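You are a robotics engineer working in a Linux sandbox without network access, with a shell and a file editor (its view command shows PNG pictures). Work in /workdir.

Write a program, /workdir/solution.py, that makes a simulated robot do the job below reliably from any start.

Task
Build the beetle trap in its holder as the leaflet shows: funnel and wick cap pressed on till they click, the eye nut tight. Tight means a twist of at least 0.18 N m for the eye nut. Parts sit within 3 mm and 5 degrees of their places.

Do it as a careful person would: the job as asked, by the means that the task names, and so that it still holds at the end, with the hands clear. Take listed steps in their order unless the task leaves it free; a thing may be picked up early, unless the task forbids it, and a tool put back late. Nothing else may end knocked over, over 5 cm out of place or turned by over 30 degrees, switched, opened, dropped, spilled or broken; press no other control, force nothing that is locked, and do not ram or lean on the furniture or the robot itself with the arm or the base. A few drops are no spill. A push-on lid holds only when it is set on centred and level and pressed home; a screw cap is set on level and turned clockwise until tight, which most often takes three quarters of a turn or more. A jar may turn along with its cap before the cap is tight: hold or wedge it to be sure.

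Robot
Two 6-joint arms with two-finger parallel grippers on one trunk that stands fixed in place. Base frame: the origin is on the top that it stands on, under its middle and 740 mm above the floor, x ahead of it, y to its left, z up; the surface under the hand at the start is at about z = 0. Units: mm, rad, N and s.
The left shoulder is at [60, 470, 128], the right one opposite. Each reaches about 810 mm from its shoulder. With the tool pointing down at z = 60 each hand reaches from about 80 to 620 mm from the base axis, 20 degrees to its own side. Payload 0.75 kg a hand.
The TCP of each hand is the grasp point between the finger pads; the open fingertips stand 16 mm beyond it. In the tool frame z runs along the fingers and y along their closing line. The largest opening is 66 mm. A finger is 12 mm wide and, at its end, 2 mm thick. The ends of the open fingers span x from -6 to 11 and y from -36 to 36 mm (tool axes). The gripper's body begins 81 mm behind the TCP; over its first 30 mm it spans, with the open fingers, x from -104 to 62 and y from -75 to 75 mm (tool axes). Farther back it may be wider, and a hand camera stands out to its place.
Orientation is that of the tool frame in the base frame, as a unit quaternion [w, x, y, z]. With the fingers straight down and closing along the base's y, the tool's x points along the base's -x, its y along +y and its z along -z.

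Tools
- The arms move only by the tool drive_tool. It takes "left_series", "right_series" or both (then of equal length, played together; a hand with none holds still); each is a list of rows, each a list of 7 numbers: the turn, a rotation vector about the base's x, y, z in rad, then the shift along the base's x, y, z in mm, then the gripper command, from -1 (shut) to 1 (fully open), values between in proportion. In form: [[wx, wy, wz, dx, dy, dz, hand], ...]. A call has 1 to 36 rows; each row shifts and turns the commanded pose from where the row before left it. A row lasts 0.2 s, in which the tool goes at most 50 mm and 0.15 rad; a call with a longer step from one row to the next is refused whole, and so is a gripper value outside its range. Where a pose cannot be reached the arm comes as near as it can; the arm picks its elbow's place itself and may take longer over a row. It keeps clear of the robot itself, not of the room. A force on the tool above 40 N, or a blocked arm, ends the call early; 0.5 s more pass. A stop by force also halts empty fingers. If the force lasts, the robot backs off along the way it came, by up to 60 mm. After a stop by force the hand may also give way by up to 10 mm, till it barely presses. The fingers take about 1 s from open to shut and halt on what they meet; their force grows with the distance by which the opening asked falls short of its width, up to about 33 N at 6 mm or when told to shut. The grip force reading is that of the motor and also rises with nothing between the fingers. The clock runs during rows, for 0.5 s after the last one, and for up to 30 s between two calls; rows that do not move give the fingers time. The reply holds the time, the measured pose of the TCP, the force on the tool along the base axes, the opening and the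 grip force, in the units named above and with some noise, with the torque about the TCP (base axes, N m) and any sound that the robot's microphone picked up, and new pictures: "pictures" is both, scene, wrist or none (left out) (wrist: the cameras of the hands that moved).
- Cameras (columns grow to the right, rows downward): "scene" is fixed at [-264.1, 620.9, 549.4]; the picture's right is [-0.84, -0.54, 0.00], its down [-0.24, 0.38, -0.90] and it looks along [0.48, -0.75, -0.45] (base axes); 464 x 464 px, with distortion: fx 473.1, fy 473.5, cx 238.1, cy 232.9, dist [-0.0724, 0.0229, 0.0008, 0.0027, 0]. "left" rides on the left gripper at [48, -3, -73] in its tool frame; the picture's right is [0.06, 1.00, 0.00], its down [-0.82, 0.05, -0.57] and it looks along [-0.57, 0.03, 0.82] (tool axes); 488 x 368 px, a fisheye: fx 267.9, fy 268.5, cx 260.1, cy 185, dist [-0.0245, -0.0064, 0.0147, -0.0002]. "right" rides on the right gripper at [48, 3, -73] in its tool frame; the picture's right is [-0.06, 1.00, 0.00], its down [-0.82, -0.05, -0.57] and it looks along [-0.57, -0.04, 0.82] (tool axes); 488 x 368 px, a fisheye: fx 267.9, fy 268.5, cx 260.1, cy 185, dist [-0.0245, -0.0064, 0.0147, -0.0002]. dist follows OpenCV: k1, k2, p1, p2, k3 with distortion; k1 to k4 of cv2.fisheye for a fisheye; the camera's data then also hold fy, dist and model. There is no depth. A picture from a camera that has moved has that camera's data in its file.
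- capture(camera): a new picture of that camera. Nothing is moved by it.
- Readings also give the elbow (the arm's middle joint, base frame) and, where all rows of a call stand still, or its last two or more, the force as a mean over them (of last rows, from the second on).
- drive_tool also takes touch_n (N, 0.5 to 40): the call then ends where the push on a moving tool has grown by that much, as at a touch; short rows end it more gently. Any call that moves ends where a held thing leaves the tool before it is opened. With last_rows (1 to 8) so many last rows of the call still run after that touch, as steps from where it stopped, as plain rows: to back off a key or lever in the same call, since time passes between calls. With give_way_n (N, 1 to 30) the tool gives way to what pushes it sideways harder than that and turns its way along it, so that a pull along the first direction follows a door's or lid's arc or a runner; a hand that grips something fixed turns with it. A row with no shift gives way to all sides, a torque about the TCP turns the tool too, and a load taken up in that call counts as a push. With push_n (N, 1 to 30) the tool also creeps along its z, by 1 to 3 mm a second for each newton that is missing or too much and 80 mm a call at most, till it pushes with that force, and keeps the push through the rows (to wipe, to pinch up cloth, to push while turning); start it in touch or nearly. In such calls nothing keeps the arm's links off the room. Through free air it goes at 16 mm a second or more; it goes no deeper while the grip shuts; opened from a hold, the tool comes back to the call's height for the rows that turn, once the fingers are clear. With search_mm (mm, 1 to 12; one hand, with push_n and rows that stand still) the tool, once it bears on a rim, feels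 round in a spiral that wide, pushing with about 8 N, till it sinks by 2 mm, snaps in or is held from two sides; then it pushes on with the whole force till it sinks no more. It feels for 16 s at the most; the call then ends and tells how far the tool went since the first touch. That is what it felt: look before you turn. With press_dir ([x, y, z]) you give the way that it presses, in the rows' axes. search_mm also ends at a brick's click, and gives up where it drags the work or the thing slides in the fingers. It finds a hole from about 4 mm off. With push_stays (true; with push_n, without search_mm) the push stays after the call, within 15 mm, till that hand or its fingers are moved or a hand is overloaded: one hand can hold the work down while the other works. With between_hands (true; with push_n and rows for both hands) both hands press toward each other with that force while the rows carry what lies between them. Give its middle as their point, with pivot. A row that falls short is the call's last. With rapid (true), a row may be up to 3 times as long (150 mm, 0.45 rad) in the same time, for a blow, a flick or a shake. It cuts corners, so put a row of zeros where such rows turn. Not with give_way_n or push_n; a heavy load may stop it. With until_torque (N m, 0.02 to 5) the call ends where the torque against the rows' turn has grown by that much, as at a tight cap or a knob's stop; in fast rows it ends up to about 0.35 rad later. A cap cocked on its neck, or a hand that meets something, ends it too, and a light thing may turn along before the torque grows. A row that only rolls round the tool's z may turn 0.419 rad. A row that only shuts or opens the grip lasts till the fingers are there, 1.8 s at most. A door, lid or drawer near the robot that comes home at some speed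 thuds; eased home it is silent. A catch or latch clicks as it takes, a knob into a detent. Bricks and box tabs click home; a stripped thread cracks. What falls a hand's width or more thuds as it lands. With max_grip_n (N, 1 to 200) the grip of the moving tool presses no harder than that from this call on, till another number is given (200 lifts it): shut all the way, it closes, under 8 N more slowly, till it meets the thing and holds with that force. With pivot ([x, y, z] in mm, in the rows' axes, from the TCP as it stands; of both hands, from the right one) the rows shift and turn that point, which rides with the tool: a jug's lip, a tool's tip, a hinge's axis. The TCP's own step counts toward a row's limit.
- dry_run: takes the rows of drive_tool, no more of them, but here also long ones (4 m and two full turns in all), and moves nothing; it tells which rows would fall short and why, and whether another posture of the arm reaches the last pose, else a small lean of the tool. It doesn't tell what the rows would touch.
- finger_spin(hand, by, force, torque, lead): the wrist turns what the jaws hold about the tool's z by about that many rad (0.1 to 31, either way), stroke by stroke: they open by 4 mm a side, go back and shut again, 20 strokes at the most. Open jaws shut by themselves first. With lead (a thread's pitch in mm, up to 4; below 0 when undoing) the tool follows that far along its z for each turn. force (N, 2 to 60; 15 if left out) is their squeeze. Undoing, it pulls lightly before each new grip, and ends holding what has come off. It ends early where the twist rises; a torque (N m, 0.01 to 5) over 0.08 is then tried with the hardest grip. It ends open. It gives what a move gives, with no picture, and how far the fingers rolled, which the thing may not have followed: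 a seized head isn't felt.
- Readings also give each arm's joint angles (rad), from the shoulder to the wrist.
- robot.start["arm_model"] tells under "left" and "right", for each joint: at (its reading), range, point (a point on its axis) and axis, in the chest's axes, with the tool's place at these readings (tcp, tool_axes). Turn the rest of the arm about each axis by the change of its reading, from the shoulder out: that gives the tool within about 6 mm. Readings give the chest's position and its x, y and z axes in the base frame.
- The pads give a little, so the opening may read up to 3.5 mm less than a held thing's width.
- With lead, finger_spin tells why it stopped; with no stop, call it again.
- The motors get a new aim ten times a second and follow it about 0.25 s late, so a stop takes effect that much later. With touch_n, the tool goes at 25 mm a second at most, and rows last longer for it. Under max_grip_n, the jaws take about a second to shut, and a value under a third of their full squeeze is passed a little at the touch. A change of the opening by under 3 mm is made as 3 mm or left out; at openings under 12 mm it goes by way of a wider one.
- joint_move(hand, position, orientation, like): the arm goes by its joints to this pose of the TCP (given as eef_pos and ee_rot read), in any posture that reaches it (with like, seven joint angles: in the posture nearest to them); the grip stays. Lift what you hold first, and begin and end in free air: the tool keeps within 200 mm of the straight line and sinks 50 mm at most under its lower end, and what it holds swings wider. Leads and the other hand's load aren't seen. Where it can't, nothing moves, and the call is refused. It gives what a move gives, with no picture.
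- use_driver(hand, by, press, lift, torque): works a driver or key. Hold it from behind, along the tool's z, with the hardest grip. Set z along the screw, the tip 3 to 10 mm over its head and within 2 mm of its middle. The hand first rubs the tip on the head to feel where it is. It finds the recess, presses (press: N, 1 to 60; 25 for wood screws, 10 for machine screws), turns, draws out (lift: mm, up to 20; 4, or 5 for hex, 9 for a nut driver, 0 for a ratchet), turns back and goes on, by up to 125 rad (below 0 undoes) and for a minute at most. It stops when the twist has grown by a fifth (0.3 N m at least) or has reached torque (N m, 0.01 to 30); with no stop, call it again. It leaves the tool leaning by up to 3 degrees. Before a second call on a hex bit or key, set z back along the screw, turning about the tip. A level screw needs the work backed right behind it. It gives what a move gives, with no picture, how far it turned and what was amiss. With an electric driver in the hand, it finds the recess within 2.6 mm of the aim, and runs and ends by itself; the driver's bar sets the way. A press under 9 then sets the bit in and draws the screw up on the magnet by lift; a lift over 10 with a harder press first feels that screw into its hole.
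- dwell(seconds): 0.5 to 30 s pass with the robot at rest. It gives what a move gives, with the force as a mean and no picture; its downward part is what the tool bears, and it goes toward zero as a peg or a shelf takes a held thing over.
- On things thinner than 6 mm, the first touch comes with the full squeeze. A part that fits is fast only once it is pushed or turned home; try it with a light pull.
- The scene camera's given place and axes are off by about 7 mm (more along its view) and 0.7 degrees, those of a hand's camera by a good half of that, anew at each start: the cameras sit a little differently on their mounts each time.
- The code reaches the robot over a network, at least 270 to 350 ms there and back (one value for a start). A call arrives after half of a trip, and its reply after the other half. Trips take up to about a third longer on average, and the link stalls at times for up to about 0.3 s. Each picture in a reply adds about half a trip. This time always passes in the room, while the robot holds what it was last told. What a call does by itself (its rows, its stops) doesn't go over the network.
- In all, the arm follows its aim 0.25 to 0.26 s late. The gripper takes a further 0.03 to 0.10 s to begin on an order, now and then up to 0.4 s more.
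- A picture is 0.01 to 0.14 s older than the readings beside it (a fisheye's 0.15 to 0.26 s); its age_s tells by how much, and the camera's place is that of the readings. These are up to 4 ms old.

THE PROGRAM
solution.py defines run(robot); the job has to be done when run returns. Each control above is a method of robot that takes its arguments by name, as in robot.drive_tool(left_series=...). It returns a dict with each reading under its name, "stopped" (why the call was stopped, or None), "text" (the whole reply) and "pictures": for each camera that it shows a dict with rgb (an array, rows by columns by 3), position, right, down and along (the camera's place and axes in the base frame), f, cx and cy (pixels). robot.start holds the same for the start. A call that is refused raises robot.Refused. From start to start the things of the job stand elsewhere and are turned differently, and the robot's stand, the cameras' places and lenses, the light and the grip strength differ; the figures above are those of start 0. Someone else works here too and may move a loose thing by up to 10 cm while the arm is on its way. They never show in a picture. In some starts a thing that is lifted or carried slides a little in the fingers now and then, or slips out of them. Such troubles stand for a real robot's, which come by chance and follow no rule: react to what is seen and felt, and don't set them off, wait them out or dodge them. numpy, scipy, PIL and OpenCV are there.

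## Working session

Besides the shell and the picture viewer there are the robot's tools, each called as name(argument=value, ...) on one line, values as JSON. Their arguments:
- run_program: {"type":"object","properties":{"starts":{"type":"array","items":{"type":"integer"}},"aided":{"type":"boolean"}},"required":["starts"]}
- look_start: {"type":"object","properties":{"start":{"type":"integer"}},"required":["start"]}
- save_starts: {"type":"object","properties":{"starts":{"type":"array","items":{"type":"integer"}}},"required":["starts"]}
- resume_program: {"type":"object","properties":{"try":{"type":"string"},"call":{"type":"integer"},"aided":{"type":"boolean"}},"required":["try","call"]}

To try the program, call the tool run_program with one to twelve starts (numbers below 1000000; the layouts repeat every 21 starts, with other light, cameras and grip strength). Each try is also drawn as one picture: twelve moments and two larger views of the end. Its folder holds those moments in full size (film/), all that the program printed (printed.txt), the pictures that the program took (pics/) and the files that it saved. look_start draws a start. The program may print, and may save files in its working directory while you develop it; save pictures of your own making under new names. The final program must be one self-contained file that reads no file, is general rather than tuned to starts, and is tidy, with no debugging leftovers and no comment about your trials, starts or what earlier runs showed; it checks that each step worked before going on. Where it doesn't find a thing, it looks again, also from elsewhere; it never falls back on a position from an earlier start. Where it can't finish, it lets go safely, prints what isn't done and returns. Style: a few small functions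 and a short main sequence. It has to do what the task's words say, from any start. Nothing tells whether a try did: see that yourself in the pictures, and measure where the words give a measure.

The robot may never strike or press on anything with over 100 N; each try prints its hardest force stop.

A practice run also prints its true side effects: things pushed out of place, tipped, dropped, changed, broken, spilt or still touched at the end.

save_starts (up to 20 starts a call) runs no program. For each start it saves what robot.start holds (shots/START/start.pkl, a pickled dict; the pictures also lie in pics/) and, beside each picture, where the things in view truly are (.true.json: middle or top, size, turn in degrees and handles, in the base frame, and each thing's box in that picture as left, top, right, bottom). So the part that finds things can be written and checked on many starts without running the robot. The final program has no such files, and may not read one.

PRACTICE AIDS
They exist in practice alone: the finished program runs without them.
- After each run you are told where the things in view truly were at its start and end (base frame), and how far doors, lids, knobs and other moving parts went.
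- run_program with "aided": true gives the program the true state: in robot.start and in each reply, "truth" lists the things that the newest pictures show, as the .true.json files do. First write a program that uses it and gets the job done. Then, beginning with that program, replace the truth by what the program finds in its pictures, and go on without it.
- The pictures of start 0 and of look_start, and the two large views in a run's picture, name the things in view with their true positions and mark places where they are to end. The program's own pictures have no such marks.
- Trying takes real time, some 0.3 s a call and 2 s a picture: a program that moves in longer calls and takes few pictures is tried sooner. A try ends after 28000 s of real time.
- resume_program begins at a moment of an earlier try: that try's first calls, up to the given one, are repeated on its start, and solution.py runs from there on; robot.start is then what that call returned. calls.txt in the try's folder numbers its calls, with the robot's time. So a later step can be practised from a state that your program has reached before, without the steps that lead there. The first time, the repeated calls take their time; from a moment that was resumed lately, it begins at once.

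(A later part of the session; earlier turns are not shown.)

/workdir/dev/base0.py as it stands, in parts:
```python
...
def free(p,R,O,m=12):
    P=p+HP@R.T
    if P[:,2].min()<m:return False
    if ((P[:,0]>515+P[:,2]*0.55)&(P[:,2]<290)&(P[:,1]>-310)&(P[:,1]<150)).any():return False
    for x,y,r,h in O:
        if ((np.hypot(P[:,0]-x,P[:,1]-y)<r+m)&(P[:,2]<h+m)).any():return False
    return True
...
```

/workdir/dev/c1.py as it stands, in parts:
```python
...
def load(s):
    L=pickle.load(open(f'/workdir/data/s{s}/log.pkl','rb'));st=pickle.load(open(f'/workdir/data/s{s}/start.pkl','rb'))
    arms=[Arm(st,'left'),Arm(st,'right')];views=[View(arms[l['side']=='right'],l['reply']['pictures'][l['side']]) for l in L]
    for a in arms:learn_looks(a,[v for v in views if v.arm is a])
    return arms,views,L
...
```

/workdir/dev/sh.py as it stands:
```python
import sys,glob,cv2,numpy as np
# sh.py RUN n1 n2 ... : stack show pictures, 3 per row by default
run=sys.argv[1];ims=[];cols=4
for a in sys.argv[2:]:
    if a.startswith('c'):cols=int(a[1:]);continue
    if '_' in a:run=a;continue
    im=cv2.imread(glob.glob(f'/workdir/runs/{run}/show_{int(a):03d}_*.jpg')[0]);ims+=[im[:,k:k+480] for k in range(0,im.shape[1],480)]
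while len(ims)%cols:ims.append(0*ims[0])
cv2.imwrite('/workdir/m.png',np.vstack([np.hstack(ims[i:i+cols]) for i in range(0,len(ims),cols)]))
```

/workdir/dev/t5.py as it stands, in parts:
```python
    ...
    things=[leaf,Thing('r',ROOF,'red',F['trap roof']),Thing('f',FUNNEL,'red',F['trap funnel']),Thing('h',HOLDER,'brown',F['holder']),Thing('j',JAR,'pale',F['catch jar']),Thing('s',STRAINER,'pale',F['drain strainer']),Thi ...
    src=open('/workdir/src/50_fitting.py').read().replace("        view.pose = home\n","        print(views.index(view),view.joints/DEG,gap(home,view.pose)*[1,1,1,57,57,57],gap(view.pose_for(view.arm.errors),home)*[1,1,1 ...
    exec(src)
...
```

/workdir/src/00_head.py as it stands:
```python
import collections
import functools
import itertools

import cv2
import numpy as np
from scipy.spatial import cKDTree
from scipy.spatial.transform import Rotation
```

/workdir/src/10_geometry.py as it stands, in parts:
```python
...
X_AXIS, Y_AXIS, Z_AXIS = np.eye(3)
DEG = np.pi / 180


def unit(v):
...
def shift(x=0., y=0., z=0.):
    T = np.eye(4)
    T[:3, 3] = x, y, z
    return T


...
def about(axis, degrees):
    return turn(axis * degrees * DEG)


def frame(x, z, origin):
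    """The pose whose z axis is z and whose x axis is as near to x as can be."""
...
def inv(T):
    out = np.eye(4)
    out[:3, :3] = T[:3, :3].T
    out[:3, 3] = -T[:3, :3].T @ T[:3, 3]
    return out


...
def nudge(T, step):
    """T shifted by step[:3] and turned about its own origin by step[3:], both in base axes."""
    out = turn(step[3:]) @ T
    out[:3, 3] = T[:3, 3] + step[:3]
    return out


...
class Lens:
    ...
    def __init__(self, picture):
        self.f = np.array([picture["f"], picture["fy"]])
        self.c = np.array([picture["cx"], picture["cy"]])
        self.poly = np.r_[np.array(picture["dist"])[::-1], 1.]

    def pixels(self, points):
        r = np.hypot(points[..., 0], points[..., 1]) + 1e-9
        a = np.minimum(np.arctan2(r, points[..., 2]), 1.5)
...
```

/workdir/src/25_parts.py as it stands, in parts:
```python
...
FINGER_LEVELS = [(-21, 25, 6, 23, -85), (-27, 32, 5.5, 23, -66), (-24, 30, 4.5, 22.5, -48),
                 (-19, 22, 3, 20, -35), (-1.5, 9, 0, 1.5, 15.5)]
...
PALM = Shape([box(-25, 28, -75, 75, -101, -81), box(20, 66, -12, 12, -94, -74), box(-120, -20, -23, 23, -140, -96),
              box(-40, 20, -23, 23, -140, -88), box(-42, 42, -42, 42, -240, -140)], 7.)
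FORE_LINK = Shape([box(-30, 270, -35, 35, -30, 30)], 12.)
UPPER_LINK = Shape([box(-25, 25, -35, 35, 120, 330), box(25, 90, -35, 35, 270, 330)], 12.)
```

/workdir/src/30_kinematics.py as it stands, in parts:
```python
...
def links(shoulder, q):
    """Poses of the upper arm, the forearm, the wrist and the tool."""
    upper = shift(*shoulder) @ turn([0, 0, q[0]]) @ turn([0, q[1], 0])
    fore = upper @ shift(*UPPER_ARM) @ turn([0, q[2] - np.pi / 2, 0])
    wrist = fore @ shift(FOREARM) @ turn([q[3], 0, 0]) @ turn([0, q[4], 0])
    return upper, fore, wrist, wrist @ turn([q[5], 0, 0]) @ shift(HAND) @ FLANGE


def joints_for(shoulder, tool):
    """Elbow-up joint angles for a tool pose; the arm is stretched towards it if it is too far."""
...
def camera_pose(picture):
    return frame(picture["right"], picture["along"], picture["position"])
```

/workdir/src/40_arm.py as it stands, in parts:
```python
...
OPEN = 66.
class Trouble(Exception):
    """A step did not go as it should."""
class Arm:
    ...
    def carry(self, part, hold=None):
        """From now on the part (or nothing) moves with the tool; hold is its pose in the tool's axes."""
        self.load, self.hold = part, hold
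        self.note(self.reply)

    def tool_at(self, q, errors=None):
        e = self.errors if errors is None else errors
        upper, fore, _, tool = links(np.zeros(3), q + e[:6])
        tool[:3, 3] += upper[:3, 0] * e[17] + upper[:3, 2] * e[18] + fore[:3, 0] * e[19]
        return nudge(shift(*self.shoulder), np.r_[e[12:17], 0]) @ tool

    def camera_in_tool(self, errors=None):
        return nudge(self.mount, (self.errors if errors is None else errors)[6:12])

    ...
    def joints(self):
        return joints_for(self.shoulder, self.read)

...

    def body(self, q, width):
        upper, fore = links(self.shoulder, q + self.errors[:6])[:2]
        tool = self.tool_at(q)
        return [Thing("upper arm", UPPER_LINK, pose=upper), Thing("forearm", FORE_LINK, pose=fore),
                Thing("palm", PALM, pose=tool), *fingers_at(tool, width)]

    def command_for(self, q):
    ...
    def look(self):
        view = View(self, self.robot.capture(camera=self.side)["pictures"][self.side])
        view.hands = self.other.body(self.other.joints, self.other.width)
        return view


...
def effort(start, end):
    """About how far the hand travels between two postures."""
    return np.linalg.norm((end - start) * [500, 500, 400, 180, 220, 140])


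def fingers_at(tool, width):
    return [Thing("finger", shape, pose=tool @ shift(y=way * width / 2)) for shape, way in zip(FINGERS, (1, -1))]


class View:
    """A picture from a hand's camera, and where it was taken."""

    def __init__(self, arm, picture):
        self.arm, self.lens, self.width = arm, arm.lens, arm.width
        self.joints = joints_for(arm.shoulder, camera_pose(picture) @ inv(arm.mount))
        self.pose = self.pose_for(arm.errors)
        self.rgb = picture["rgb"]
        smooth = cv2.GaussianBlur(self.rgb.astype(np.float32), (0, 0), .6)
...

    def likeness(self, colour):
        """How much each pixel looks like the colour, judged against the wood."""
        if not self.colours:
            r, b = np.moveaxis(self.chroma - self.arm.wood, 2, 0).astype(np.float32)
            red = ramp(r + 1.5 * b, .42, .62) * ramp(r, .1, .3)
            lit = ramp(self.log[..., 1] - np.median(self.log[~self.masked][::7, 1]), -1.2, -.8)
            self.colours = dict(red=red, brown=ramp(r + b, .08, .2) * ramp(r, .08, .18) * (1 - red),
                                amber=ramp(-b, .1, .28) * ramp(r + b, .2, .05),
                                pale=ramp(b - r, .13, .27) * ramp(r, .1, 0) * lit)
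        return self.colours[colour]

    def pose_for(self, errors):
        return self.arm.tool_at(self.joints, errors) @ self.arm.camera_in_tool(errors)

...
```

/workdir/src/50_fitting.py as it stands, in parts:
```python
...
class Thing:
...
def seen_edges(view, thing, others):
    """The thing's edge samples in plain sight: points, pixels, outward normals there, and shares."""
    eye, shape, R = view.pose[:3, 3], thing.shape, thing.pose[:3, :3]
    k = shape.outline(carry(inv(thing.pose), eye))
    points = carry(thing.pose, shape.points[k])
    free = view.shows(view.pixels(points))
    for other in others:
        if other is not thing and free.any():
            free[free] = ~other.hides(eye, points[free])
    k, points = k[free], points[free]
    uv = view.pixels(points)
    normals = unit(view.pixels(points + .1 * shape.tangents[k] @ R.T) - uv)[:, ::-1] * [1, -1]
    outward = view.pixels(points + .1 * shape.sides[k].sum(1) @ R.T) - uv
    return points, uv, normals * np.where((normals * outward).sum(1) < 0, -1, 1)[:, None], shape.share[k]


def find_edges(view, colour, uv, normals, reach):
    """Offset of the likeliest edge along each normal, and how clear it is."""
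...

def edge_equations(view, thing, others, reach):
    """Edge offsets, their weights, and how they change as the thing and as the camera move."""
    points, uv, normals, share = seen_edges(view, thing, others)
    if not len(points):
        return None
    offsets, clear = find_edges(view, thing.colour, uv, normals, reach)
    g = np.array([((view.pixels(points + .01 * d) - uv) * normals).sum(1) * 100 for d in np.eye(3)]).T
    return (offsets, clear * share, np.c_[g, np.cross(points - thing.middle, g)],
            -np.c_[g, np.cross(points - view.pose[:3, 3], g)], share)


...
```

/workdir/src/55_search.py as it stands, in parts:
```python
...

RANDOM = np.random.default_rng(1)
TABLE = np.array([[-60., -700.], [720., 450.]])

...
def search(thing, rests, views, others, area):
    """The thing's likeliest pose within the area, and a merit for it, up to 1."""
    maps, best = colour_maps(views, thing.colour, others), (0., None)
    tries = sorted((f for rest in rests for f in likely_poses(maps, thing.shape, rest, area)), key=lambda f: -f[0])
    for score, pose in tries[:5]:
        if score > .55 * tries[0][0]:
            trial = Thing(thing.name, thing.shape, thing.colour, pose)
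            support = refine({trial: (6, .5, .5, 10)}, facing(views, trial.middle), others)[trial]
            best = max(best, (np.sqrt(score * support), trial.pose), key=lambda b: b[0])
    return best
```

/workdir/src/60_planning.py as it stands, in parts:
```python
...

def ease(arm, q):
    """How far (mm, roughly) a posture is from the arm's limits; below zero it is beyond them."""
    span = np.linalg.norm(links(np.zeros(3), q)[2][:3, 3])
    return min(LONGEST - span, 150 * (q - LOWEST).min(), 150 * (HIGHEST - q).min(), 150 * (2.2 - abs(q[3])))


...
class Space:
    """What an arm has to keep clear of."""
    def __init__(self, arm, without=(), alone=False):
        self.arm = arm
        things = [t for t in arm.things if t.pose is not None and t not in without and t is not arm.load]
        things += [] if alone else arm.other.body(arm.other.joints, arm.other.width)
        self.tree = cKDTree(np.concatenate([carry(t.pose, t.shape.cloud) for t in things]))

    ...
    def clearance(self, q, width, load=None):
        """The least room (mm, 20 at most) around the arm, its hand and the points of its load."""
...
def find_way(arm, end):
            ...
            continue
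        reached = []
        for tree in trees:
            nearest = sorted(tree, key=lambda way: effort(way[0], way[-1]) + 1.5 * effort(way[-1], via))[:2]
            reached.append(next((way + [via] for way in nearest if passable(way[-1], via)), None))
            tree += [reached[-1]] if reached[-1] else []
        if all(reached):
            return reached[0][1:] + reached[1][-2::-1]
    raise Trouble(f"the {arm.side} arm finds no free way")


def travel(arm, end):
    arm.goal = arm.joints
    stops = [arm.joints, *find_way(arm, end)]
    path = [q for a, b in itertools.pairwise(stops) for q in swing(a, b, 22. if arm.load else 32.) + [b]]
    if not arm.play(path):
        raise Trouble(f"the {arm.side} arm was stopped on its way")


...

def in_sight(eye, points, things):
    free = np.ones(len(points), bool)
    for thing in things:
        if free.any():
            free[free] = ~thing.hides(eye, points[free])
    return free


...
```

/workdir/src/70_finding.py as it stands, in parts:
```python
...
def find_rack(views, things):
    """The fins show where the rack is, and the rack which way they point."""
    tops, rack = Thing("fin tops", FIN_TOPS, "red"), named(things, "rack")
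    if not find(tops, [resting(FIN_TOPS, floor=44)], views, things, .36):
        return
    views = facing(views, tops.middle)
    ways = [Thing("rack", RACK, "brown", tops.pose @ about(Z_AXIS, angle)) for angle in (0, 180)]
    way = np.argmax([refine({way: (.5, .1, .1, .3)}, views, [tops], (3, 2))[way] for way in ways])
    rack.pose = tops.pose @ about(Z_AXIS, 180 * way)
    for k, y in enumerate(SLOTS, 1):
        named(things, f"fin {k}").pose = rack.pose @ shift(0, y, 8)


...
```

```bash
cd /workdir && cut -c1-200 runs/021_start2/dbg.txt
```

```text
c135 moves fin 4 ('left', 51) ('right', 5)
c138 recheck fin 4 0.69 [5.9 -0.1 0.5 -0.1 0.0 -0.3]
c142 take [-1.0 0.2 -1.2 0.4 0.1 0.1]
c143 grip fin 4 1.80 3.00 32.60
c148 recheck fin 4 0.74 [-1.5 3.1 -0.5 -0.2 0.1 -0.0]
c152 take [0.3 -0.5 -0.2 -0.2 0.0 0.1]
c153 grip fin 4 1.80 3.00 33.60
c163 sight 0.70 0.66 [-1.6 -2.5 2.1 -1.3 -0.6 0.3] [0.2 1.1 -0.0 0.4 -0.3 0.8]
c164 follow [12.0 0.0 36.6] [1.3 1.1 -0.3 -0.1 -0.3 -0.0] [11.7 12.2 7.8]
c165 follow [9.5 0.0 36.6] [-0.2 0.8 0.0 0.3 0.1 0.1] [12.5 13.5 6.0]
c166 follow [7.5 0.0 36.6] [-0.4 -1.4 0.5 0.0 0.2 0.2] [14.0 12.3 6.7]
c167 wiggled [1.0 -2.4 24.1 -0.2 2.7 0.2]
c170 sight 0.55 0.68 [-0.1 0.1 -3.1 -0.3 -0.1 -0.1] [0.2 0.3 0.5 0.4 -0.1 -0.5]
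c170 off [0.7 -1.9 20.5 -0.8 2.7 0.6]
c171 follow [0.5 0.0 18.0] [0.2 -0.3 1.5 0.0 -0.1 -0.0] [9.5 10.1 5.5]
c172 follow [0.0 0.0 11.0] [0.7 -0.0 0.9 0.0 -0.3 -0.0] [10.5 11.4 6.5]
c173 follow [0.0 0.0 0.0] [-0.2 -0.2 2.9 0.0 -0.1 -0.2] [10.2 9.2 6.9]
c174 press 3 [-0.2 -0.1 -0.2 0.0 -0.1 -0.2] [1.1 0.8 3.5]
c177 sight 0.80 0.71 [0.2 -0.4 3.2 -0.1 0.5 0.3] [-0.1 -0.7 0.2 -0.4 -0.2 0.1]
c177 off [0.4 -0.1 2.6 0.3 0.6 -0.0]
c185 seated 0.64 0.66 [0.5 0.1 -0.2 0.6 1.1 0.7]
c185 CHECKPOINT fin4 t=537 real=137 cpu=8
c185 moves fin 3 ('left', 25)
c189 recheck fin 3 0.71 [0.4 1.1 -0.0 0.2 0.2 0.6]
c193 take [-0.4 -0.4 -0.1 0.0 -0.2 0.1]
c194 grip fin 3 1.80 3.00 32.60
c203 sight 0.53 0.70 [-1.0 -0.1 1.5 -0.4 0.5 2.8] [-0.2 1.3 -0.2 0.0 0.1 -0.3]
c204 follow [12.0 0.0 36.6] [-1.4 -0.4 0.5 -0.2 0.2 0.5] [-10.6 19.7 -7.6]
c205 follow [9.5 0.0 36.6] [0.3 0.3 -0.1 -0.0 0.0 -0.2] [-10.4 18.4 -8.4]
c206 follow [7.5 0.0 36.6] [0.5 -0.7 -0.1 -0.1 0.1 -0.3] [-10.6 19.7 -8.1]
c207 wiggled [2.3 -1.6 23.5 0.4 2.2 0.1]
c210 sight 0.55 0.67 [-0.4 -1.2 -0.4 -0.5 0.1 1.0] [0.3 0.4 0.0 0.1 -0.0 -0.4]
c210 off [0.9 -0.6 23.0 0.5 2.8 1.5]
c211 follow [0.5 0.0 18.0] [0.8 -1.3 1.5 0.1 0.5 0.2] [-9.0 20.8 -7.8]
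c212 follow [0.0 0.0 11.0] [-0.2 -1.0 -1.2 0.1 0.1 0.1] [2.7 -3.8 5.1]
c213 follow [0.0 0.0 0.0] [-0.0 -0.7 6.1 -0.2 0.4 0.2] [10.4 -19.5 10.3]
c216 sight 0.57 0.70 [-0.4 0.7 0.1 0.2 0.6 0.1] [-0.8 -0.5 0.2 -0.4 0.0 0.1]
c216 off [0.8 -1.1 6.3 0.4 -0.2 0.2]
```

```bash
cd /workdir && python dev/sh.py 021_start2 3 4 9 10 11 c4 && python -c "
import cv2;im=cv2.imread('m.png');cv2.imwrite('m.png',cv2.resize(im,None,fx=.8,fy=.8,interpolation=cv2.INTER_AREA))"
```

```text
Traceback (most recent call last):
  File "/workdir/dev/sh.py", line 7, in <module>
    im=cv2.imread(glob.glob(f'/workdir/runs/{run}/show_{int(a):03d}_*.jpg')[0]);ims+=[im[:,k:k+480] for k in range(0,im.shape[1],480)]
                  ~~~~~~~~~~~~~~~~~~~~~~~~~~~~~~~~~~~~~~~~~~~~~~~~~~~~~~~~~^^^
IndexError: list index out of range
```

View /workdir/m.png

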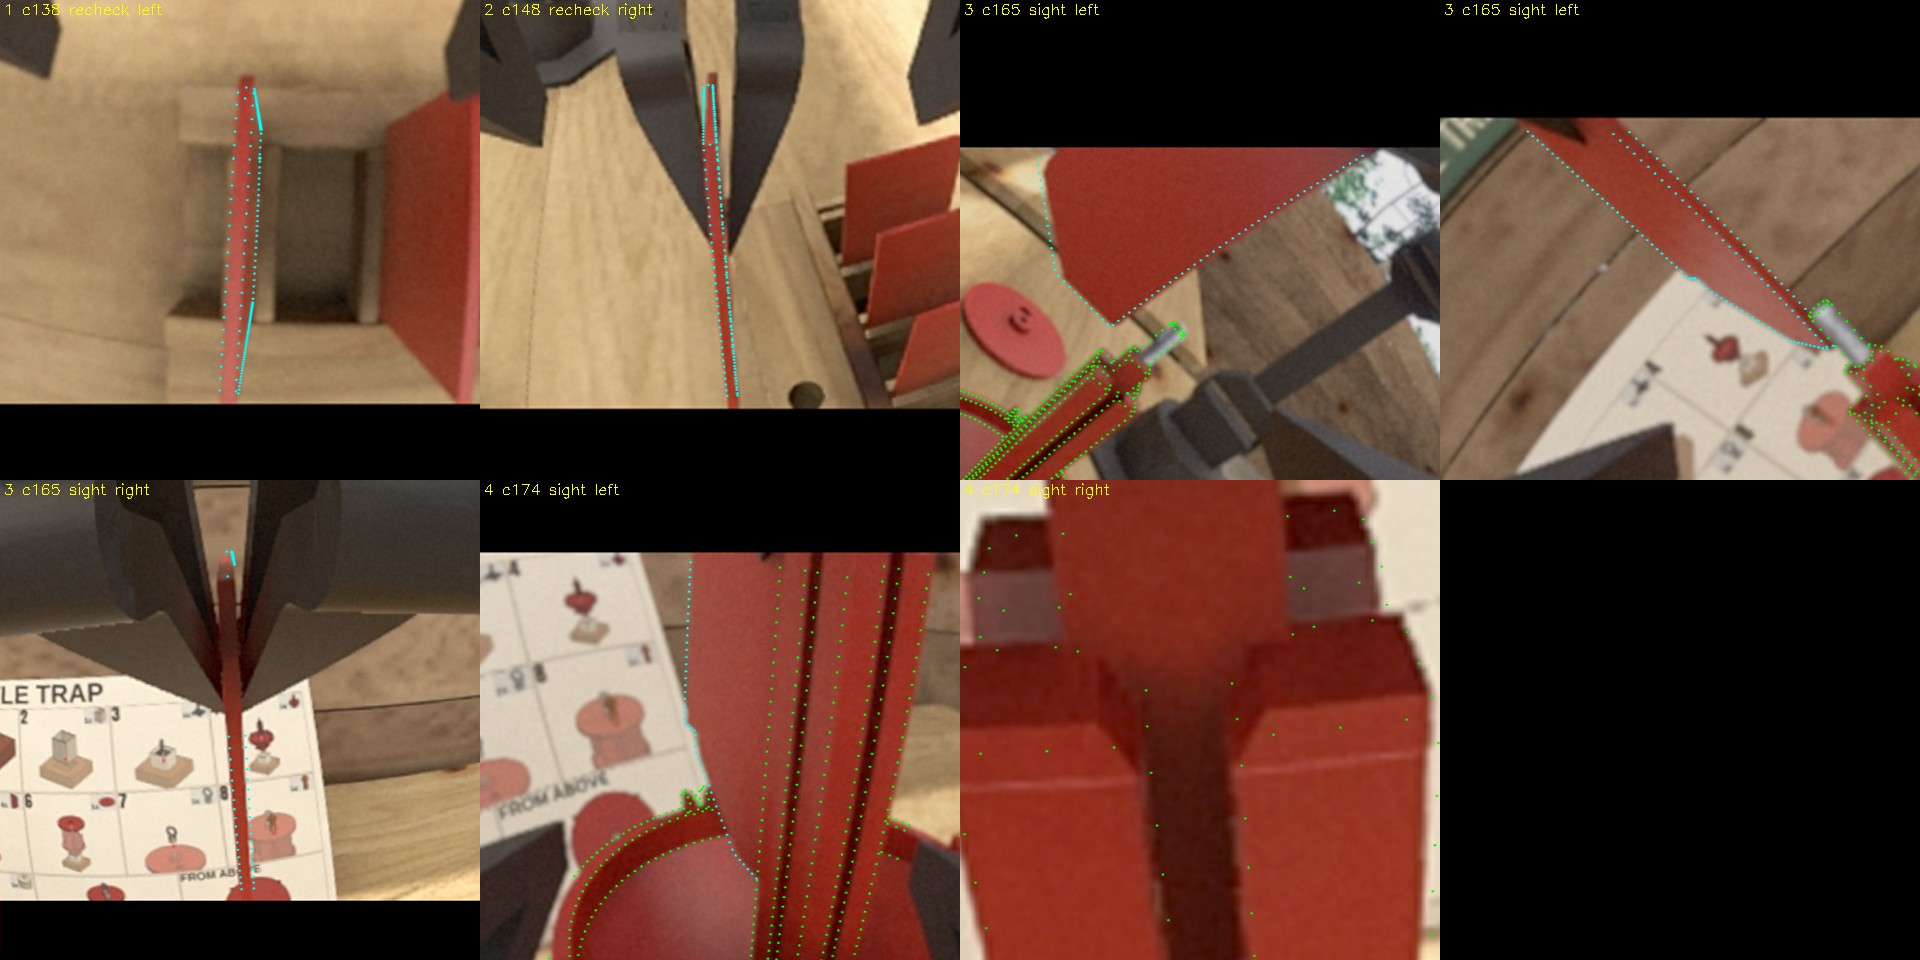

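```bash
cd /workdir && cat > dev/sh.py <<'E'
import sys,glob,cv2,numpy as np
# sh.py RUN n1 n2 ... [cN columns] [sN tile size] : stack show pictures
run=sys.argv[1];ims=[];cols=4;size=400
for a in sys.argv[2:]:
    if a.startswith('c'):cols=int(a[1:]);continue
    if a.startswith('s'):size=int(a[1:]);continue
    if '_' in a:run=a;continue
    f=glob.glob(f'/workdir/runs/{run}/show_{int(a):03d}_*.jpg')
    if not f:print('no',a);continue
    im=cv2.imread(f[0]);ims+=[im[:,k:k+480] for k in range(0,im.shape[1],480)]
while len(ims)%cols:ims.append(0*ims[0])
ims=[cv2.resize(i,(size,size),interpolation=cv2.INTER_AREA) for i in ims]
cv2.imwrite('/workdir/m.png',np.vstack([np.hstack(ims[i:i+cols]) for i in range(0,len(ims),cols)]))
E
ls runs/021_start2/*.jpg | xargs -n1 basename | tr '\n' ' '; python dev/sh.py 021_start2 3 4 8 9 10 c4
```

```text
show_001_recheck.jpg show_002_recheck.jpg show_003_sight.jpg show_004_sight.jpg show_005_sight.jpg show_006_seated.jpg show_007_recheck.jpg show_008_sight.jpg show_009_sight.jpg show_010_sight.jpg 
```

View /workdir/m.png

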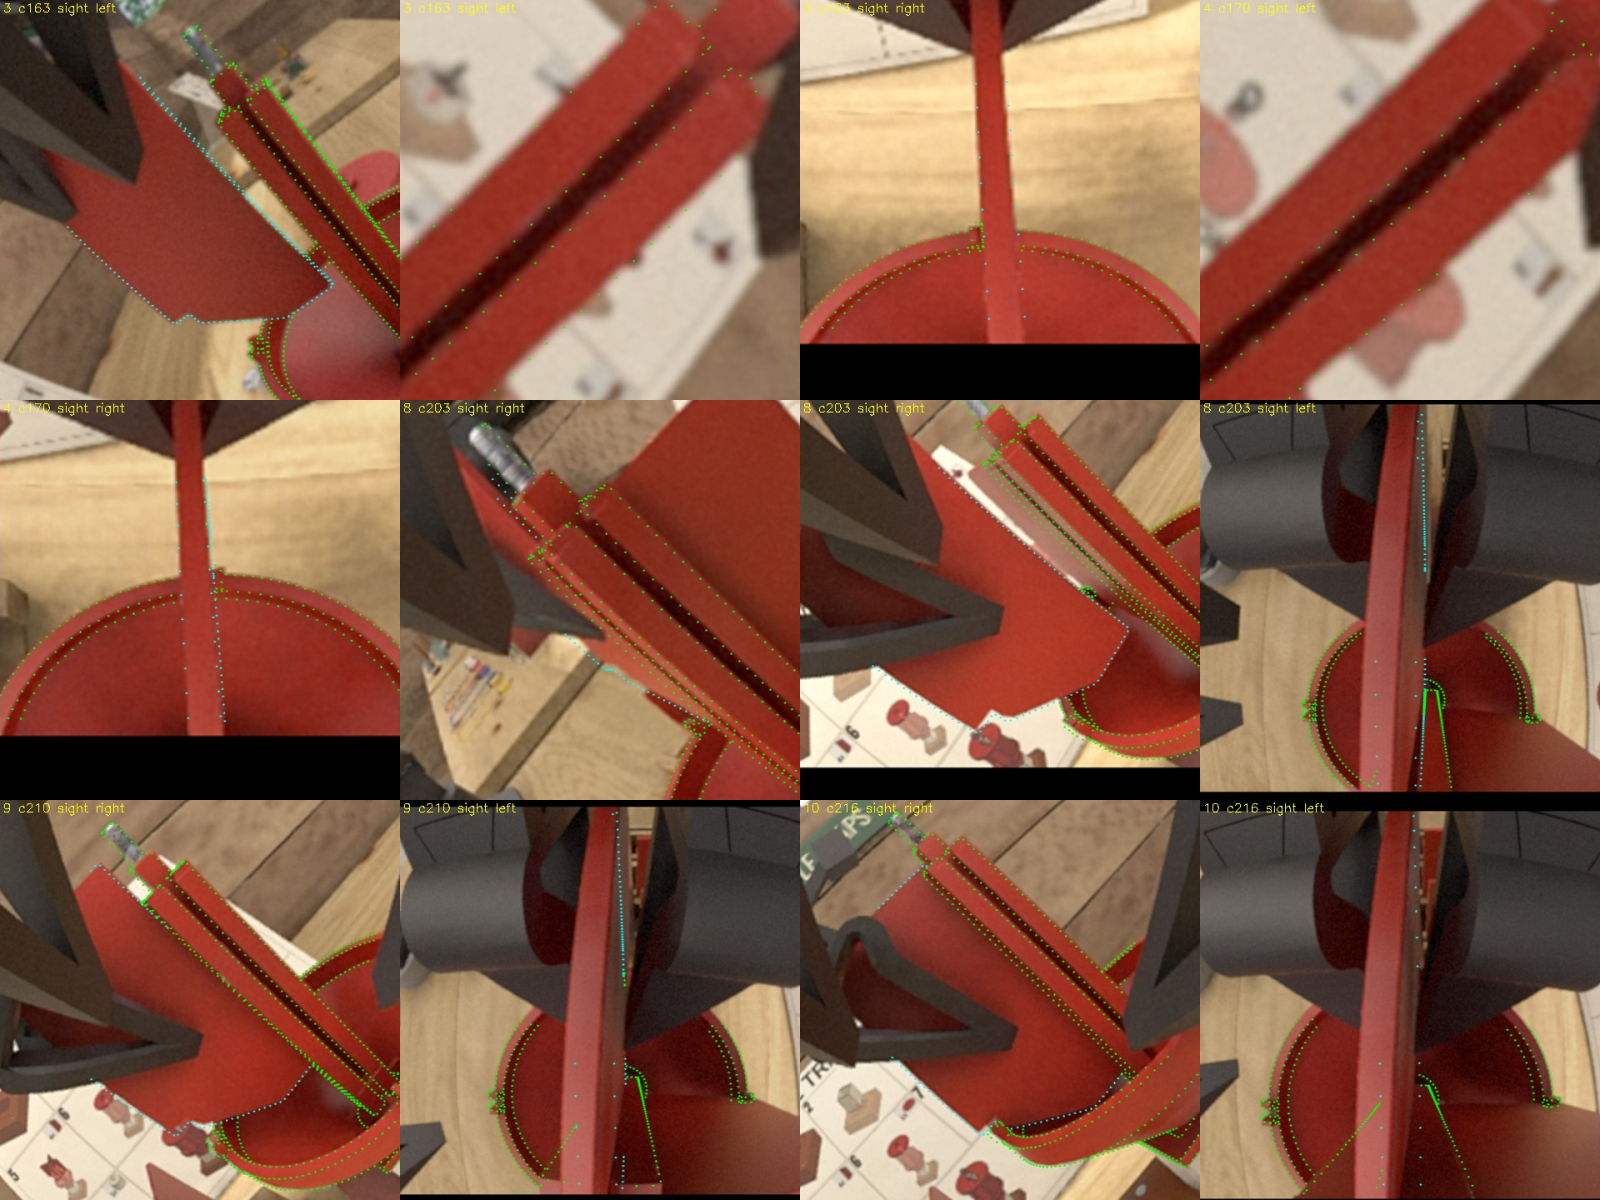

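```bash
cd /workdir && cat > dev/j1.py <<'E'
import numpy as np,sys
np.set_printoptions(precision=1,suppress=True,linewidth=200)
d=np.loadtxt(f'runs/{sys.argv[1]}/joints.txt');a,b=int(sys.argv[2]),int(sys.argv[3])
for r in d:
    if a<=r[0]<=b:
        q0,g0,h0,g,h,q=r[5:].reshape(6,6)
        print(int(r[0]),'LR'[int(r[1])],'%2d'%r[3],'d',*['%5.0f'%x for x in (g-g0)*1e3],'| h',*['%4.1f'%x for x in h],'| e',*['%5.1f'%x for x in (q-g)*1e3])
E
python dev/j1.py 021_start2 135 216
```

```text
137 L 30 d  -688  -163   525  2446   443   879 | h -1.0  1.0  1.0  1.0  1.0  1.0 | e  10.4 -10.7  -7.8 -20.6  -2.5  32.4
140 L  7 d   120    55    18   113  -120   -58 | h  1.0  1.0  1.0  1.0 -1.0 -1.0 | e  -3.0  -0.6  -2.7  -0.3   0.2  -2.7
141 L  3 d    45    23    -1    32   -36    -8 | h  1.0  1.0  0.6  1.0 -1.0 -1.0 | e   2.4  -5.6   1.2   2.0  -7.4   4.5
142 L  2 d    17    17    -4    13    -9   -10 | h  1.0  1.0 -0.8  1.0 -1.0 -1.0 | e  -2.8   3.2  -1.0  -4.8   4.5   4.0
144 L  7 d    -1   -94   -58   -67    43   165 | h  0.5 -1.0 -1.0 -1.0  1.0  1.0 | e  -0.5  10.8   1.5   3.6   4.9  -3.2
145 L 29 d  -129  -128  -407  -634  -293  1672 | h -1.0  1.0 -1.0 -1.0  1.0  1.0 | e   5.7  -1.2  -5.5 -17.4   4.8   1.6
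147 R 27 d  1271   656  -669  -150  -229  2303 | h  1.0  1.0 -1.0 -1.0 -1.0  1.0 | e  -8.5  14.9 -16.7   0.9  19.7 -13.8
150 R  6 d    -4    35    94     1  -143    21 | h -0.3  1.0  1.0 -0.7 -1.0  1.0 | e   8.0  -9.6  11.7  -0.7  -4.2   7.7
151 R  3 d   -15    28    17     1   -43    -7 | h -1.0  1.0  1.0 -0.2 -1.0 -1.0 | e  -2.2  -2.3   2.1   0.8  -5.1  -1.7
152 R  2 d    -1    12    10    -1   -17     2 | h -1.0  1.0  1.0 -0.4 -1.0 -0.4 | e  -1.2   0.7  -1.2   0.8   3.3  -4.2
155 L  4 d   -39   -61    10     1    64    -1 | h -1.0 -1.0  1.0 -0.8  1.0  0.6 | e   0.8   8.1  -0.4   1.0   0.0  -4.5
156 L  5 d   -50   -64    -1     3    82    -2 | h -1.0 -1.0  0.3  0.2  1.0  0.1 | e   3.2   1.9   2.4  -4.9   0.4   6.8
157 R 26 d  -452   408  -675   104   683 -1613 | h -1.0  1.0 -1.0  1.0  1.0 -1.0 | e  -2.0  20.0 -39.4  12.0  23.9  10.1
158 R  2 d    16   -70   157   -12   -90     7 | h  1.0 -1.0  1.0 -1.0 -1.0  1.0 | e  -4.0   3.5   4.8   0.8   1.1  -7.2
159 L 10 d   309   334  -120  -303  -469   851 | h  1.0  1.0 -1.0 -1.0 -1.0  1.0 | e   5.0 -12.3  -4.7 -45.6   7.1  34.8
161 L 28 d  -331   468  -575   792   733 -2878 | h -1.0  1.0 -1.0  1.0  1.0 -1.0 | e   3.3  17.7 -43.2 -16.1  26.3  38.9
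164 R  6 d    -2   -29    49    25   -47     1 | h  0.2 -1.0  1.0  1.0 -1.0  1.0 | e   2.7   4.2  -5.9  -4.8  -0.8   2.0
165 R  2 d     1   -12    19     5    -4     2 | h  0.6 -1.0  1.0  1.0 -1.0  1.0 | e  -1.2  -1.2   2.0   4.2  -3.2  -1.6
166 R  2 d     4    -5     8    -4    -0     5 | h  1.0 -1.0  1.0 -0.4 -1.0  1.0 | e  -3.1  -2.3   1.9   2.8   2.1  -5.9
167 R 12 d     9   -29    83    -0   -53    10 | h  0.5 -0.0  1.0 -0.5 -1.0  0.6 | e  -2.9  -3.9  11.3   0.3  -2.8  -6.3
168 L  4 d    53    -1  -121  -234    26   118 | h  1.0  0.8 -1.0 -1.0  1.0  1.0 | e  -4.1  14.5 -32.3   1.2  16.6  -2.3
171 R  8 d    20   -51    82   -26   -73    29 | h  1.0 -1.0  1.0 -1.0 -1.0  1.0 | e   0.1  -1.3  -3.4  -1.4   3.4   0.5
172 R  5 d     1    -4    35     1   -29     1 | h  1.0 -1.0  1.0 -0.5 -1.0  1.0 | e   1.7  -2.9   1.1  -4.2  -2.2   2.1
173 R  7 d    -2    -2    42     4   -37    -0 | h  0.4 -1.0  1.0  0.9 -1.0  0.9 | e   0.9  -1.9  -7.0  -1.3   7.7   3.2
174 R  4 d    -0     5     2    -1    -0    -0 | h  0.4  0.6  1.0  0.5 -1.0  0.8 | e   0.9  -7.2   2.0  -0.2  -2.8   3.9
175 L 19 d   117  -229   432   -32  -343  1959 | h  1.0 -1.0  1.0 -1.0 -1.0  1.0 | e   4.0   4.9   5.0 -20.2  -1.9  13.6
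179 R  4 d     3     7  -111    -0   104    -1 | h  1.0  1.0 -1.0  0.3  1.0  0.3 | e  -1.4   4.4  -1.0   0.1   2.2   0.7
180 R  5 d     3    28  -162    -1   134    -2 | h  1.0  1.0 -1.0 -0.1  1.0 -0.5 | e   2.4  -1.3  -1.7   1.3   1.6   0.9
181 L  4 d   -62  -108    63    26    68   -30 | h -1.0 -1.0  1.0  1.0  1.0 -1.0 | e   6.3   1.8  -4.4  -3.1  -0.1   9.4
184 L 34 d   774   429  -360 -2214   331 -1996 | h  1.0  1.0 -1.0 -1.0  1.0 -1.0 | e  -5.0  20.5 -64.5  22.3  27.4 -54.6
186 R 26 d  -852  -996  1060    39  -203  -760 | h -1.0 -1.0  1.0  1.0 -1.0 -1.0 | e   0.0   0.7  -3.2   2.0   4.8   0.4
188 L 20 d  -100   -65   -42  1050   480  1405 | h -1.0  1.0  1.0  1.0  1.0  1.0 | e   6.9  19.6 -37.4 -10.9  33.3 -13.8
191 L  6 d   -30   -92   296    17  -226    44 | h -1.0 -1.0  1.0  1.0 -1.0  1.0 | e   1.6   4.1  -4.7   0.5   1.5   4.6
192 L  3 d   -12   -16    77    -1   -63     6 | h -1.0 -1.0  1.0  0.8 -1.0  1.0 | e  -0.4  -0.6   1.3  -0.4  -3.8  -0.6
193 L  1 d    -4    -3    30    -0   -24     5 | h -1.0 -1.0  1.0  0.8 -1.0  1.0 | e  -1.9  -2.4   3.6   2.0  -4.7  -2.1
195 L  7 d    -2   -35  -106    -6   132   -47 | h -1.0 -1.0 -1.0 -1.0  1.0 -1.0 | e  -0.5  -1.5  -0.2  -0.1  -2.2   1.9
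196 L 31 d  -269  -122  -139   103  -455 -1780 | h  1.0  1.0 -1.0  1.0 -1.0 -1.0 | e  -8.8  13.3 -36.5  13.4  32.1  -8.1
197 L  2 d     1    22    10   -10   -42     2 | h  1.0  1.0  1.0 -1.0 -1.0 -0.4 | e  -0.1  -2.6   4.9   1.4   1.8  -0.4
198 R 14 d   463   428    97   947  -534  -653 | h  1.0  1.0  1.0  1.0 -1.0 -1.0 | e  -4.2  -3.5   8.4  -4.1  -3.1   1.4
201 R 37 d  1093   270  -287 -1880   283  3250 | h  1.0  1.0 -1.0 -1.0  1.0  1.0 | e  -3.5   1.0  -3.9   4.6   5.1 -17.0
204 L  9 d     5    36   -54   -16    29    56 | h  1.0  1.0 -1.0 -1.0  1.0  1.0 | e  -2.4   0.2  -0.9   4.9  -5.8  -9.0
205 L  2 d     0    14   -24    -3    16     4 | h  1.0  1.0 -1.0 -1.0  1.0  1.0 | e   0.4  -1.7   3.5  -1.8  -0.8   5.0
206 L  2 d    -2    14   -25     3    10    -9 | h  0.3  1.0 -1.0 -0.0  1.0 -1.0 | e   2.1  -3.6   7.5  -2.6  -4.5   9.0
207 L 12 d    -5    21     0     1   -22    -0 | h -0.3 -1.0  1.0  0.4 -1.0  0.6 | e   4.5  11.2 -14.9  -3.6  12.3  -0.5
208 R  6 d   -29  -178   235   -41  -267  -111 | h -1.0 -1.0  1.0 -1.0 -1.0 -1.0 | e   6.4   7.2  -1.4 -10.8   1.6  18.1
211 L  9 d   -11    85  -156    26   111    -3 | h -1.0  1.0 -1.0  1.0  1.0 -0.6 | e   4.5 -15.7  26.7  -5.4 -17.2   4.2
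212 L  5 d    -5     3    21     5   -17     3 | h -1.0  1.0  1.0  1.0 -1.0  0.4 | e   2.1   1.6   1.5  -2.0  -3.3  -0.3
213 L  5 d    -2   -21    71     0   -49    12 | h -1.0 -1.0  1.0  1.0 -1.0  1.0 | e   0.8  -4.7 -10.1   1.3   6.3  -4.7
214 R 16 d    91   167    25  -263    64   261 | h -1.0  1.0 -1.0 -1.0  1.0  1.0 | e   0.2  -2.4   0.9   2.8  -7.6  -9.2
```

```bash
cd /workdir && python - <<'E'
p='/workdir/src/50_fitting.py';s=open(p).read()
a=s.index('def edge_equations(')
s=s[:a]+'''class Slack:
    """How far things and views may be off together: mm along and degrees about the axes of a pose."""

    def __init__(self, members, axes, shifts, turns):
        self.members, self.axes = members, axes
        self.sizes = np.r_[np.broadcast_to(shifts, 3), np.broadcast_to(turns, 3) * DEG]

    def slopes(self, points, directions):
        """How far the points go along the directions for each of the six ways to be off."""
        R = self.axes[:3, :3]
        return np.c_[directions @ R, np.cross(points - self.axes[:3, 3], directions) @ R] * self.sizes

    def apply(self, step):
        for member in self.members:
            member.pose = self.axes @ nudge(shift(), step * self.sizes) @ inv(self.axes) @ member.pose


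def loose(things, across, up, tilt, yaw):
    return Slack(things, shift(*things[0].middle), (across, across, up), (tilt, tilt, yaw))


def things_in(slacks):
    return list(dict.fromkeys(m for slack in slacks for m in slack.members if isinstance(m, Thing)))


def edges_of(view, slacks, others):
    """For each thing that has slack: its edges in the view, and how they shift as the slack is used."""
    things = things_in(slacks)
    for thing in things:
        points, uv, normals, share = seen_edges(view, thing, dict.fromkeys([*things, *others, *view.hands]))
        if len(points):
            g = np.array([((view.pixels(points + .01 * d) - uv) * normals).sum(1) * 100 for d in np.eye(3)]).T
            J = [((thing in s.members) - (view in s.members)) * s.slopes(points, g) for s in slacks]
            yield thing, uv, normals, share, np.hstack(J)


def refine(slacks, views, others=(), reaches=(6, 5, 4, 3, 2, 2), view_slack=(.4, .1)):
    """Move things till their edges lie on the pictures' edges; returns the share that does, for each."""
    things, homes = things_in(slacks), [view.pose for view in views]
    slacks = slacks + [Slack([view], view.pose, *view_slack) for view in views]
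    used = np.zeros(6 * len(slacks))
    for reach in reaches:
        blocks, support = [], {thing: np.array([0., 5.]) for thing in things}
        for view in views:
            for thing, uv, normals, share, J in edges_of(view, slacks, others):
                offsets, clear = find_edges(view, thing.colour, uv, normals, reach)
                blocks.append((offsets, clear * share, J))
                support[thing] += (clear * share) @ np.exp(-offsets ** 2 / 1.5), share.sum()
        if not blocks:
            break
        offsets, weights, J = (np.concatenate(column) for column in zip(*blocks))
        step = np.zeros(len(used))
        for width in np.array([1, .7, .5, .35, .3]) * reach:
            weighted = J.T * (weights / (1 + ((offsets - J @ step) / width) ** 2) ** 2)
            step = np.linalg.solve(weighted @ J + np.eye(len(used)), weighted @ offsets - used)
        used += step
        for slack, own in zip(slacks, step.reshape(-1, 6)):
            slack.apply(own)
    for view, home in zip(views, homes):
        view.fitted, view.pose = view.pose, home
    return {thing: found / sought for thing, (found, sought) in support.items()}


def fit(slacks, views, others, tries=4, enough=.62, view_slack=(1.2, .25)):
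    """The best of several refinements that set out from different guesses."""
    members = [*things_in(slacks), *views]
    homes, best = [member.pose for member in members], None
    for attempt in range(tries):
        for slack in slacks:
            if attempt and not any(view in slack.members for view in views):
                slack.apply(RANDOM.normal(size=6) * min(.4 + .2 * attempt, 1.5))
        support = refine(slacks, views, others, (12, 9, 7, 5, 4, 3, 2, 2), view_slack)
        if not best or sum(support.values()) > sum(best[0].values()) + .02:
            best = support, {thing: thing.pose for thing in support}
        for member, home in zip(members, homes):
            member.pose = home
        if min(best[0].values()) > enough:
            break
    for thing, pose in best[1].items():
        thing.pose = pose
    return best[0]
'''
s=s.replace("    free = view.shows(view.pixels(points))\n","    free = view.shows(view.pixels(points)) & (np.linalg.norm(points - eye, axis=1) > 45)\n")
open(p,'w').write(s)

p='/workdir/src/55_search.py';s=open(p).read()
s=s.replace("refine({trial: (6, .5, .5, 10)}, ","refine([loose([trial], 6, .5, .5, 10)], ").replace("RANDOM = np.random.default_rng(1)\n","")
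open(p,'w').write(s)
p='/workdir/src/10_geometry.py';s=open(p).read()
s=s.replace("DEG = np.pi / 180\n","DEG = np.pi / 180\nRANDOM = np.random.default_rng(1)\n")
open(p,'w').write(s)
p='/workdir/src/70_finding.py';s=open(p).read()
s=s.replace("refine({way: (.5, .1, .1, .3)}, ","refine([loose([way], .5, .1, .1, .3)], ")
open(p,'w').write(s)

p='/workdir/src/40_arm.py';s=open(p).read()
a=s.index('class View:')
s=s[:a]+'''@functools.lru_cache(32)
def finger_mask(arm, width):
    mask = np.zeros(arm.lens.size, np.uint8)
    for finger in fingers_at(inv(arm.camera_in_tool()), width):
        uv = arm.lens.pixels(carry(finger.pose, finger.shape.points))
        for low, high in itertools.pairwise(level[4] for level in FINGER_LEVELS):
            band = abs(finger.shape.points[:, 2] - (low + high) / 2) < (high - low) / 2 + .1
            cv2.fillConvexPoly(mask, cv2.convexHull(uv[band].astype(np.int32)), 1)
    return cv2.dilate(mask | arm.lens.blind, np.ones((9, 9), np.uint8)) > 0


class Viewpoint:
    """Where a hand's camera is at these joint angles, and what of its picture is free."""

    def __init__(self, arm, joints, width, hands=()):
        self.arm, self.lens, self.joints, self.hands = arm, arm.lens, joints, hands
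        self.pose = self.pose_for(arm.errors)
        self.masked = finger_mask(arm, round(width))

    def pose_for(self, errors):
        return self.arm.tool_at(self.joints, errors) @ self.arm.camera_in_tool(errors)

    def pixels(self, points):
        return self.lens.pixels(carry(inv(self.pose), points))

    def shows(self, uv):
        height, width = self.masked.shape
        x, y = np.clip(uv[..., 0], 0, width - 1).astype(int), np.clip(uv[..., 1], 0, height - 1).astype(int)
        return (x > 3) & (y > 3) & (x < width - 4) & (y < height - 4) & ~self.masked[y, x]


class View(Viewpoint):
    """A picture from a hand's camera."""

    def __init__(self, arm, picture, hands=()):
        super().__init__(arm, joints_for(arm.shoulder, camera_pose(picture) @ inv(arm.mount)), arm.width, hands)
        self.rgb, self.colours = picture["rgb"], {}
        smooth = cv2.GaussianBlur(self.rgb.astype(np.float32), (0, 0), .6)
        self.tones = np.sqrt(smooth + 10)
        self.log = np.log(smooth + 8)
        self.chroma = self.log[..., [0, 2]] - self.log[..., 1:2]

'''+s[s.index('    def likeness(self'):s.index('    def pose_for(self')].rstrip()+'\n'
s=s.replace('''        view = View(self, self.robot.capture(camera=self.side)["pictures"][self.side])
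        view.hands = self.other.body(self.other.joints, self.other.width)
        return view
''','''        return View(self, self.robot.capture(camera=self.side)["pictures"][self.side], self.other.body())
''').replace('''    def body(self, q, width):
        upper, fore = links(self.shoulder, q + self.errors[:6])[:2]
        tool = self.tool_at(q)
        return [Thing("upper arm", UPPER_LINK, pose=upper), Thing("forearm", FORE_LINK, pose=fore),
                Thing("palm", PALM, pose=tool), *fingers_at(tool, width)]
''','''    def body(self):
        upper, fore = links(self.shoulder, self.joints + self.errors[:6])[:2]
        return [Thing("upper arm", UPPER_LINK, pose=upper), Thing("forearm", FORE_LINK, pose=fore),
                Thing("palm", PALM, pose=self.pose), *fingers_at(self.pose, self.width)]
''')
open(p,'w').write(s)
p='/workdir/src/10_geometry.py';s=open(p).read()
s=s.replace('''        self.poly = np.r_[np.array(picture["dist"])[::-1], 1.]
''','''        self.poly = np.r_[np.array(picture["dist"])[::-1], 1.]
        self.size = picture["rgb"].shape[:2]
        self.blind = cv2.morphologyEx(np.uint8(picture["rgb"].max(2) < 3), cv2.MORPH_OPEN, np.ones((3, 3), np.uint8))
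''')
open(p,'w').write(s)

p='/workdir/src/60_planning.py';s=open(p).read()
s=s.replace("arm.other.body(arm.other.joints, arm.other.width)","arm.other.body()")
a=s.index('def in_sight(')
s=s[:a]+'''def viewpoints(arm, target, distances, rises=(5, 25, 45, 70)):
    """Places around the target from which the arm can look at it, with the fingers open."""
    space, camera, hands, now = Space(arm), shift(*-arm.camera_in_tool()[:3, 3]), arm.other.body(), arm.joints
    for rise, distance in itertools.product(rises, distances):
        for heading in np.arange(RANDOM.uniform(0, 15), 360, 15 / np.cos(rise * DEG)):
            way = carry(about(Z_AXIS, heading) @ about(Y_AXIS, -rise), X_AXIS)
            tools = [frame(Z_AXIS, -way, target + way * distance) @ about(Z_AXIS, roll) @ about(Y_AXIS, 20) @ camera
                     for roll in range(0, 360, 45)]
            postures = [q for q in (joints_for(arm.shoulder, tool) - arm.errors[:6] for tool in tools)
                        if ease(arm, q) > 12]
            postures = sorted(postures, key=lambda q: effort(now, q) + 150 * abs(q[3]))[:4]
            q = next((q for q in postures if space.clearance(q, OPEN) > 16), None)
            if q is not None:
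                yield Viewpoint(arm, q, OPEN, hands)


def worth(view, slacks, others):
    """How much the view would tell about each way to be off: its information matrix."""
    unsure = slacks + [Slack([view], view.pose, 1.2, .25)]
    total = np.eye(6 * len(unsure)) + sum(J.T * share * .1 @ J for *_, share, J in edges_of(view, unsure, others))
    return np.linalg.inv(np.linalg.inv(total)[:-6, :-6]) - np.eye(6 * len(slacks))


def observe(arm, target, slacks, others, count, taken=(), distances=(130, 190)):
    """Pictures from where they best tell how the first thing with slack lies to the second, or to the table."""
    part, base = (things_in(slacks) + [None])[:2]
    points = np.repeat(carry(part.pose, part.shape.core), 3, 0)
    directions = np.tile(np.eye(3), (len(part.shape.core), 1))
    G = np.hstack([((part in s.members) - (base in s.members)) * s.slopes(points, directions) for s in slacks])
    told = np.eye(6 * len(slacks)) + sum(worth(view, slacks, others) for view in taken)
    offers = {place: worth(place, slacks, others) for place in viewpoints(arm, target, distances)}
    views = []
    while offers and len(views) < count:
        now = arm.joints
        place = min(offers, key=lambda p: np.log(np.trace(np.linalg.solve(told + offers[p], G.T @ G)))
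                    + effort(now, p.joints) / 3000 + sum(200 / (50 + effort(v.joints, p.joints)) / 4 for v in views))
        offer = offers.pop(place)
        with contextlib.suppress(NoWay):
            views.append(look_from(arm, place.joints))
            told += offer
    return views


def look_from(arm, posture):
    arm.fingers = 1.
    travel(arm, posture)
    return arm.look()
'''
s=s.replace('raise Trouble(f"the {arm.side} arm finds no free way")','raise NoWay(f"the {arm.side} arm finds no free way")').replace('''def ease(arm''','''class NoWay(Trouble):
    """No free way was found, and nothing has moved."""


def ease(arm''')
open(p,'w').write(s)
p='/workdir/src/00_head.py';s=open(p).read()
s=s.replace("import functools","import contextlib\nimport functools").replace("import itertools","import itertools\nimport re")
open(p,'w').write(s)
E
python - <<'E'
import pickle,numpy as np
for s in (0,3,7):
    st=pickle.load(open(f'/workdir/data/s{s}/start.pkl','rb'))
    print([(k,(st['pictures'][k]['rgb'].max(2)<3).sum()) for k in ('left','right')])
print(list(st))
E
```

```text
[('left', np.int64(800)), ('right', np.int64(819))]
[('left', np.int64(822)), ('right', np.int64(976))]
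[('left', np.int64(913)), ('right', np.int64(1029))]
['stopped', 'text', 't', 'left_eef_pos', 'left_ee_rot', 'left_wrist_force', 'left_torque', 'left_grip_width', 'left_gripper_force', 'left_joint angles', 'left_elbow', 'right_eef_pos', 'right_ee_rot', 'right_wrist_force', 'right_torque', 'right_grip_width', 'right_gripper_force', 'right_joint angles', 'right_elbow', 'chest position', 'chest axes', 'truth', 'pictures', 'arm_model']
```

```bash
cd /workdir && python - <<'E'
import pickle,numpy as np
for s in (0,2,3,7):
    st=pickle.load(open(f'/workdir/data/s{s}/start.pkl','rb'))
    for k in ('left','right'):p=st['pictures'][k];print(s,k,p['f'],p['fy'],p['cx'],p['cy'],p['dist'])
E
```

```text
0 left 267.9 268.5 260.1 185.0 [-0.0245 -0.0064  0.0147 -0.0002]
0 right 267.9 268.5 260.1 185.0 [-0.0245 -0.0064  0.0147 -0.0002]
2 left 267.9 268.5 260.1 185.0 [-0.0245 -0.0064  0.0147 -0.0002]
2 right 267.9 268.5 260.1 185.0 [-0.0245 -0.0064  0.0147 -0.0002]
3 left 267.9 268.5 260.1 185.0 [-0.0245 -0.0064  0.0147 -0.0002]
3 right 267.9 268.5 260.1 185.0 [-0.0245 -0.0064  0.0147 -0.0002]
7 left 267.9 268.5 260.1 185.0 [-0.0245 -0.0064  0.0147 -0.0002]
7 right 267.9 268.5 260.1 185.0 [-0.0245 -0.0064  0.0147 -0.0002]
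```

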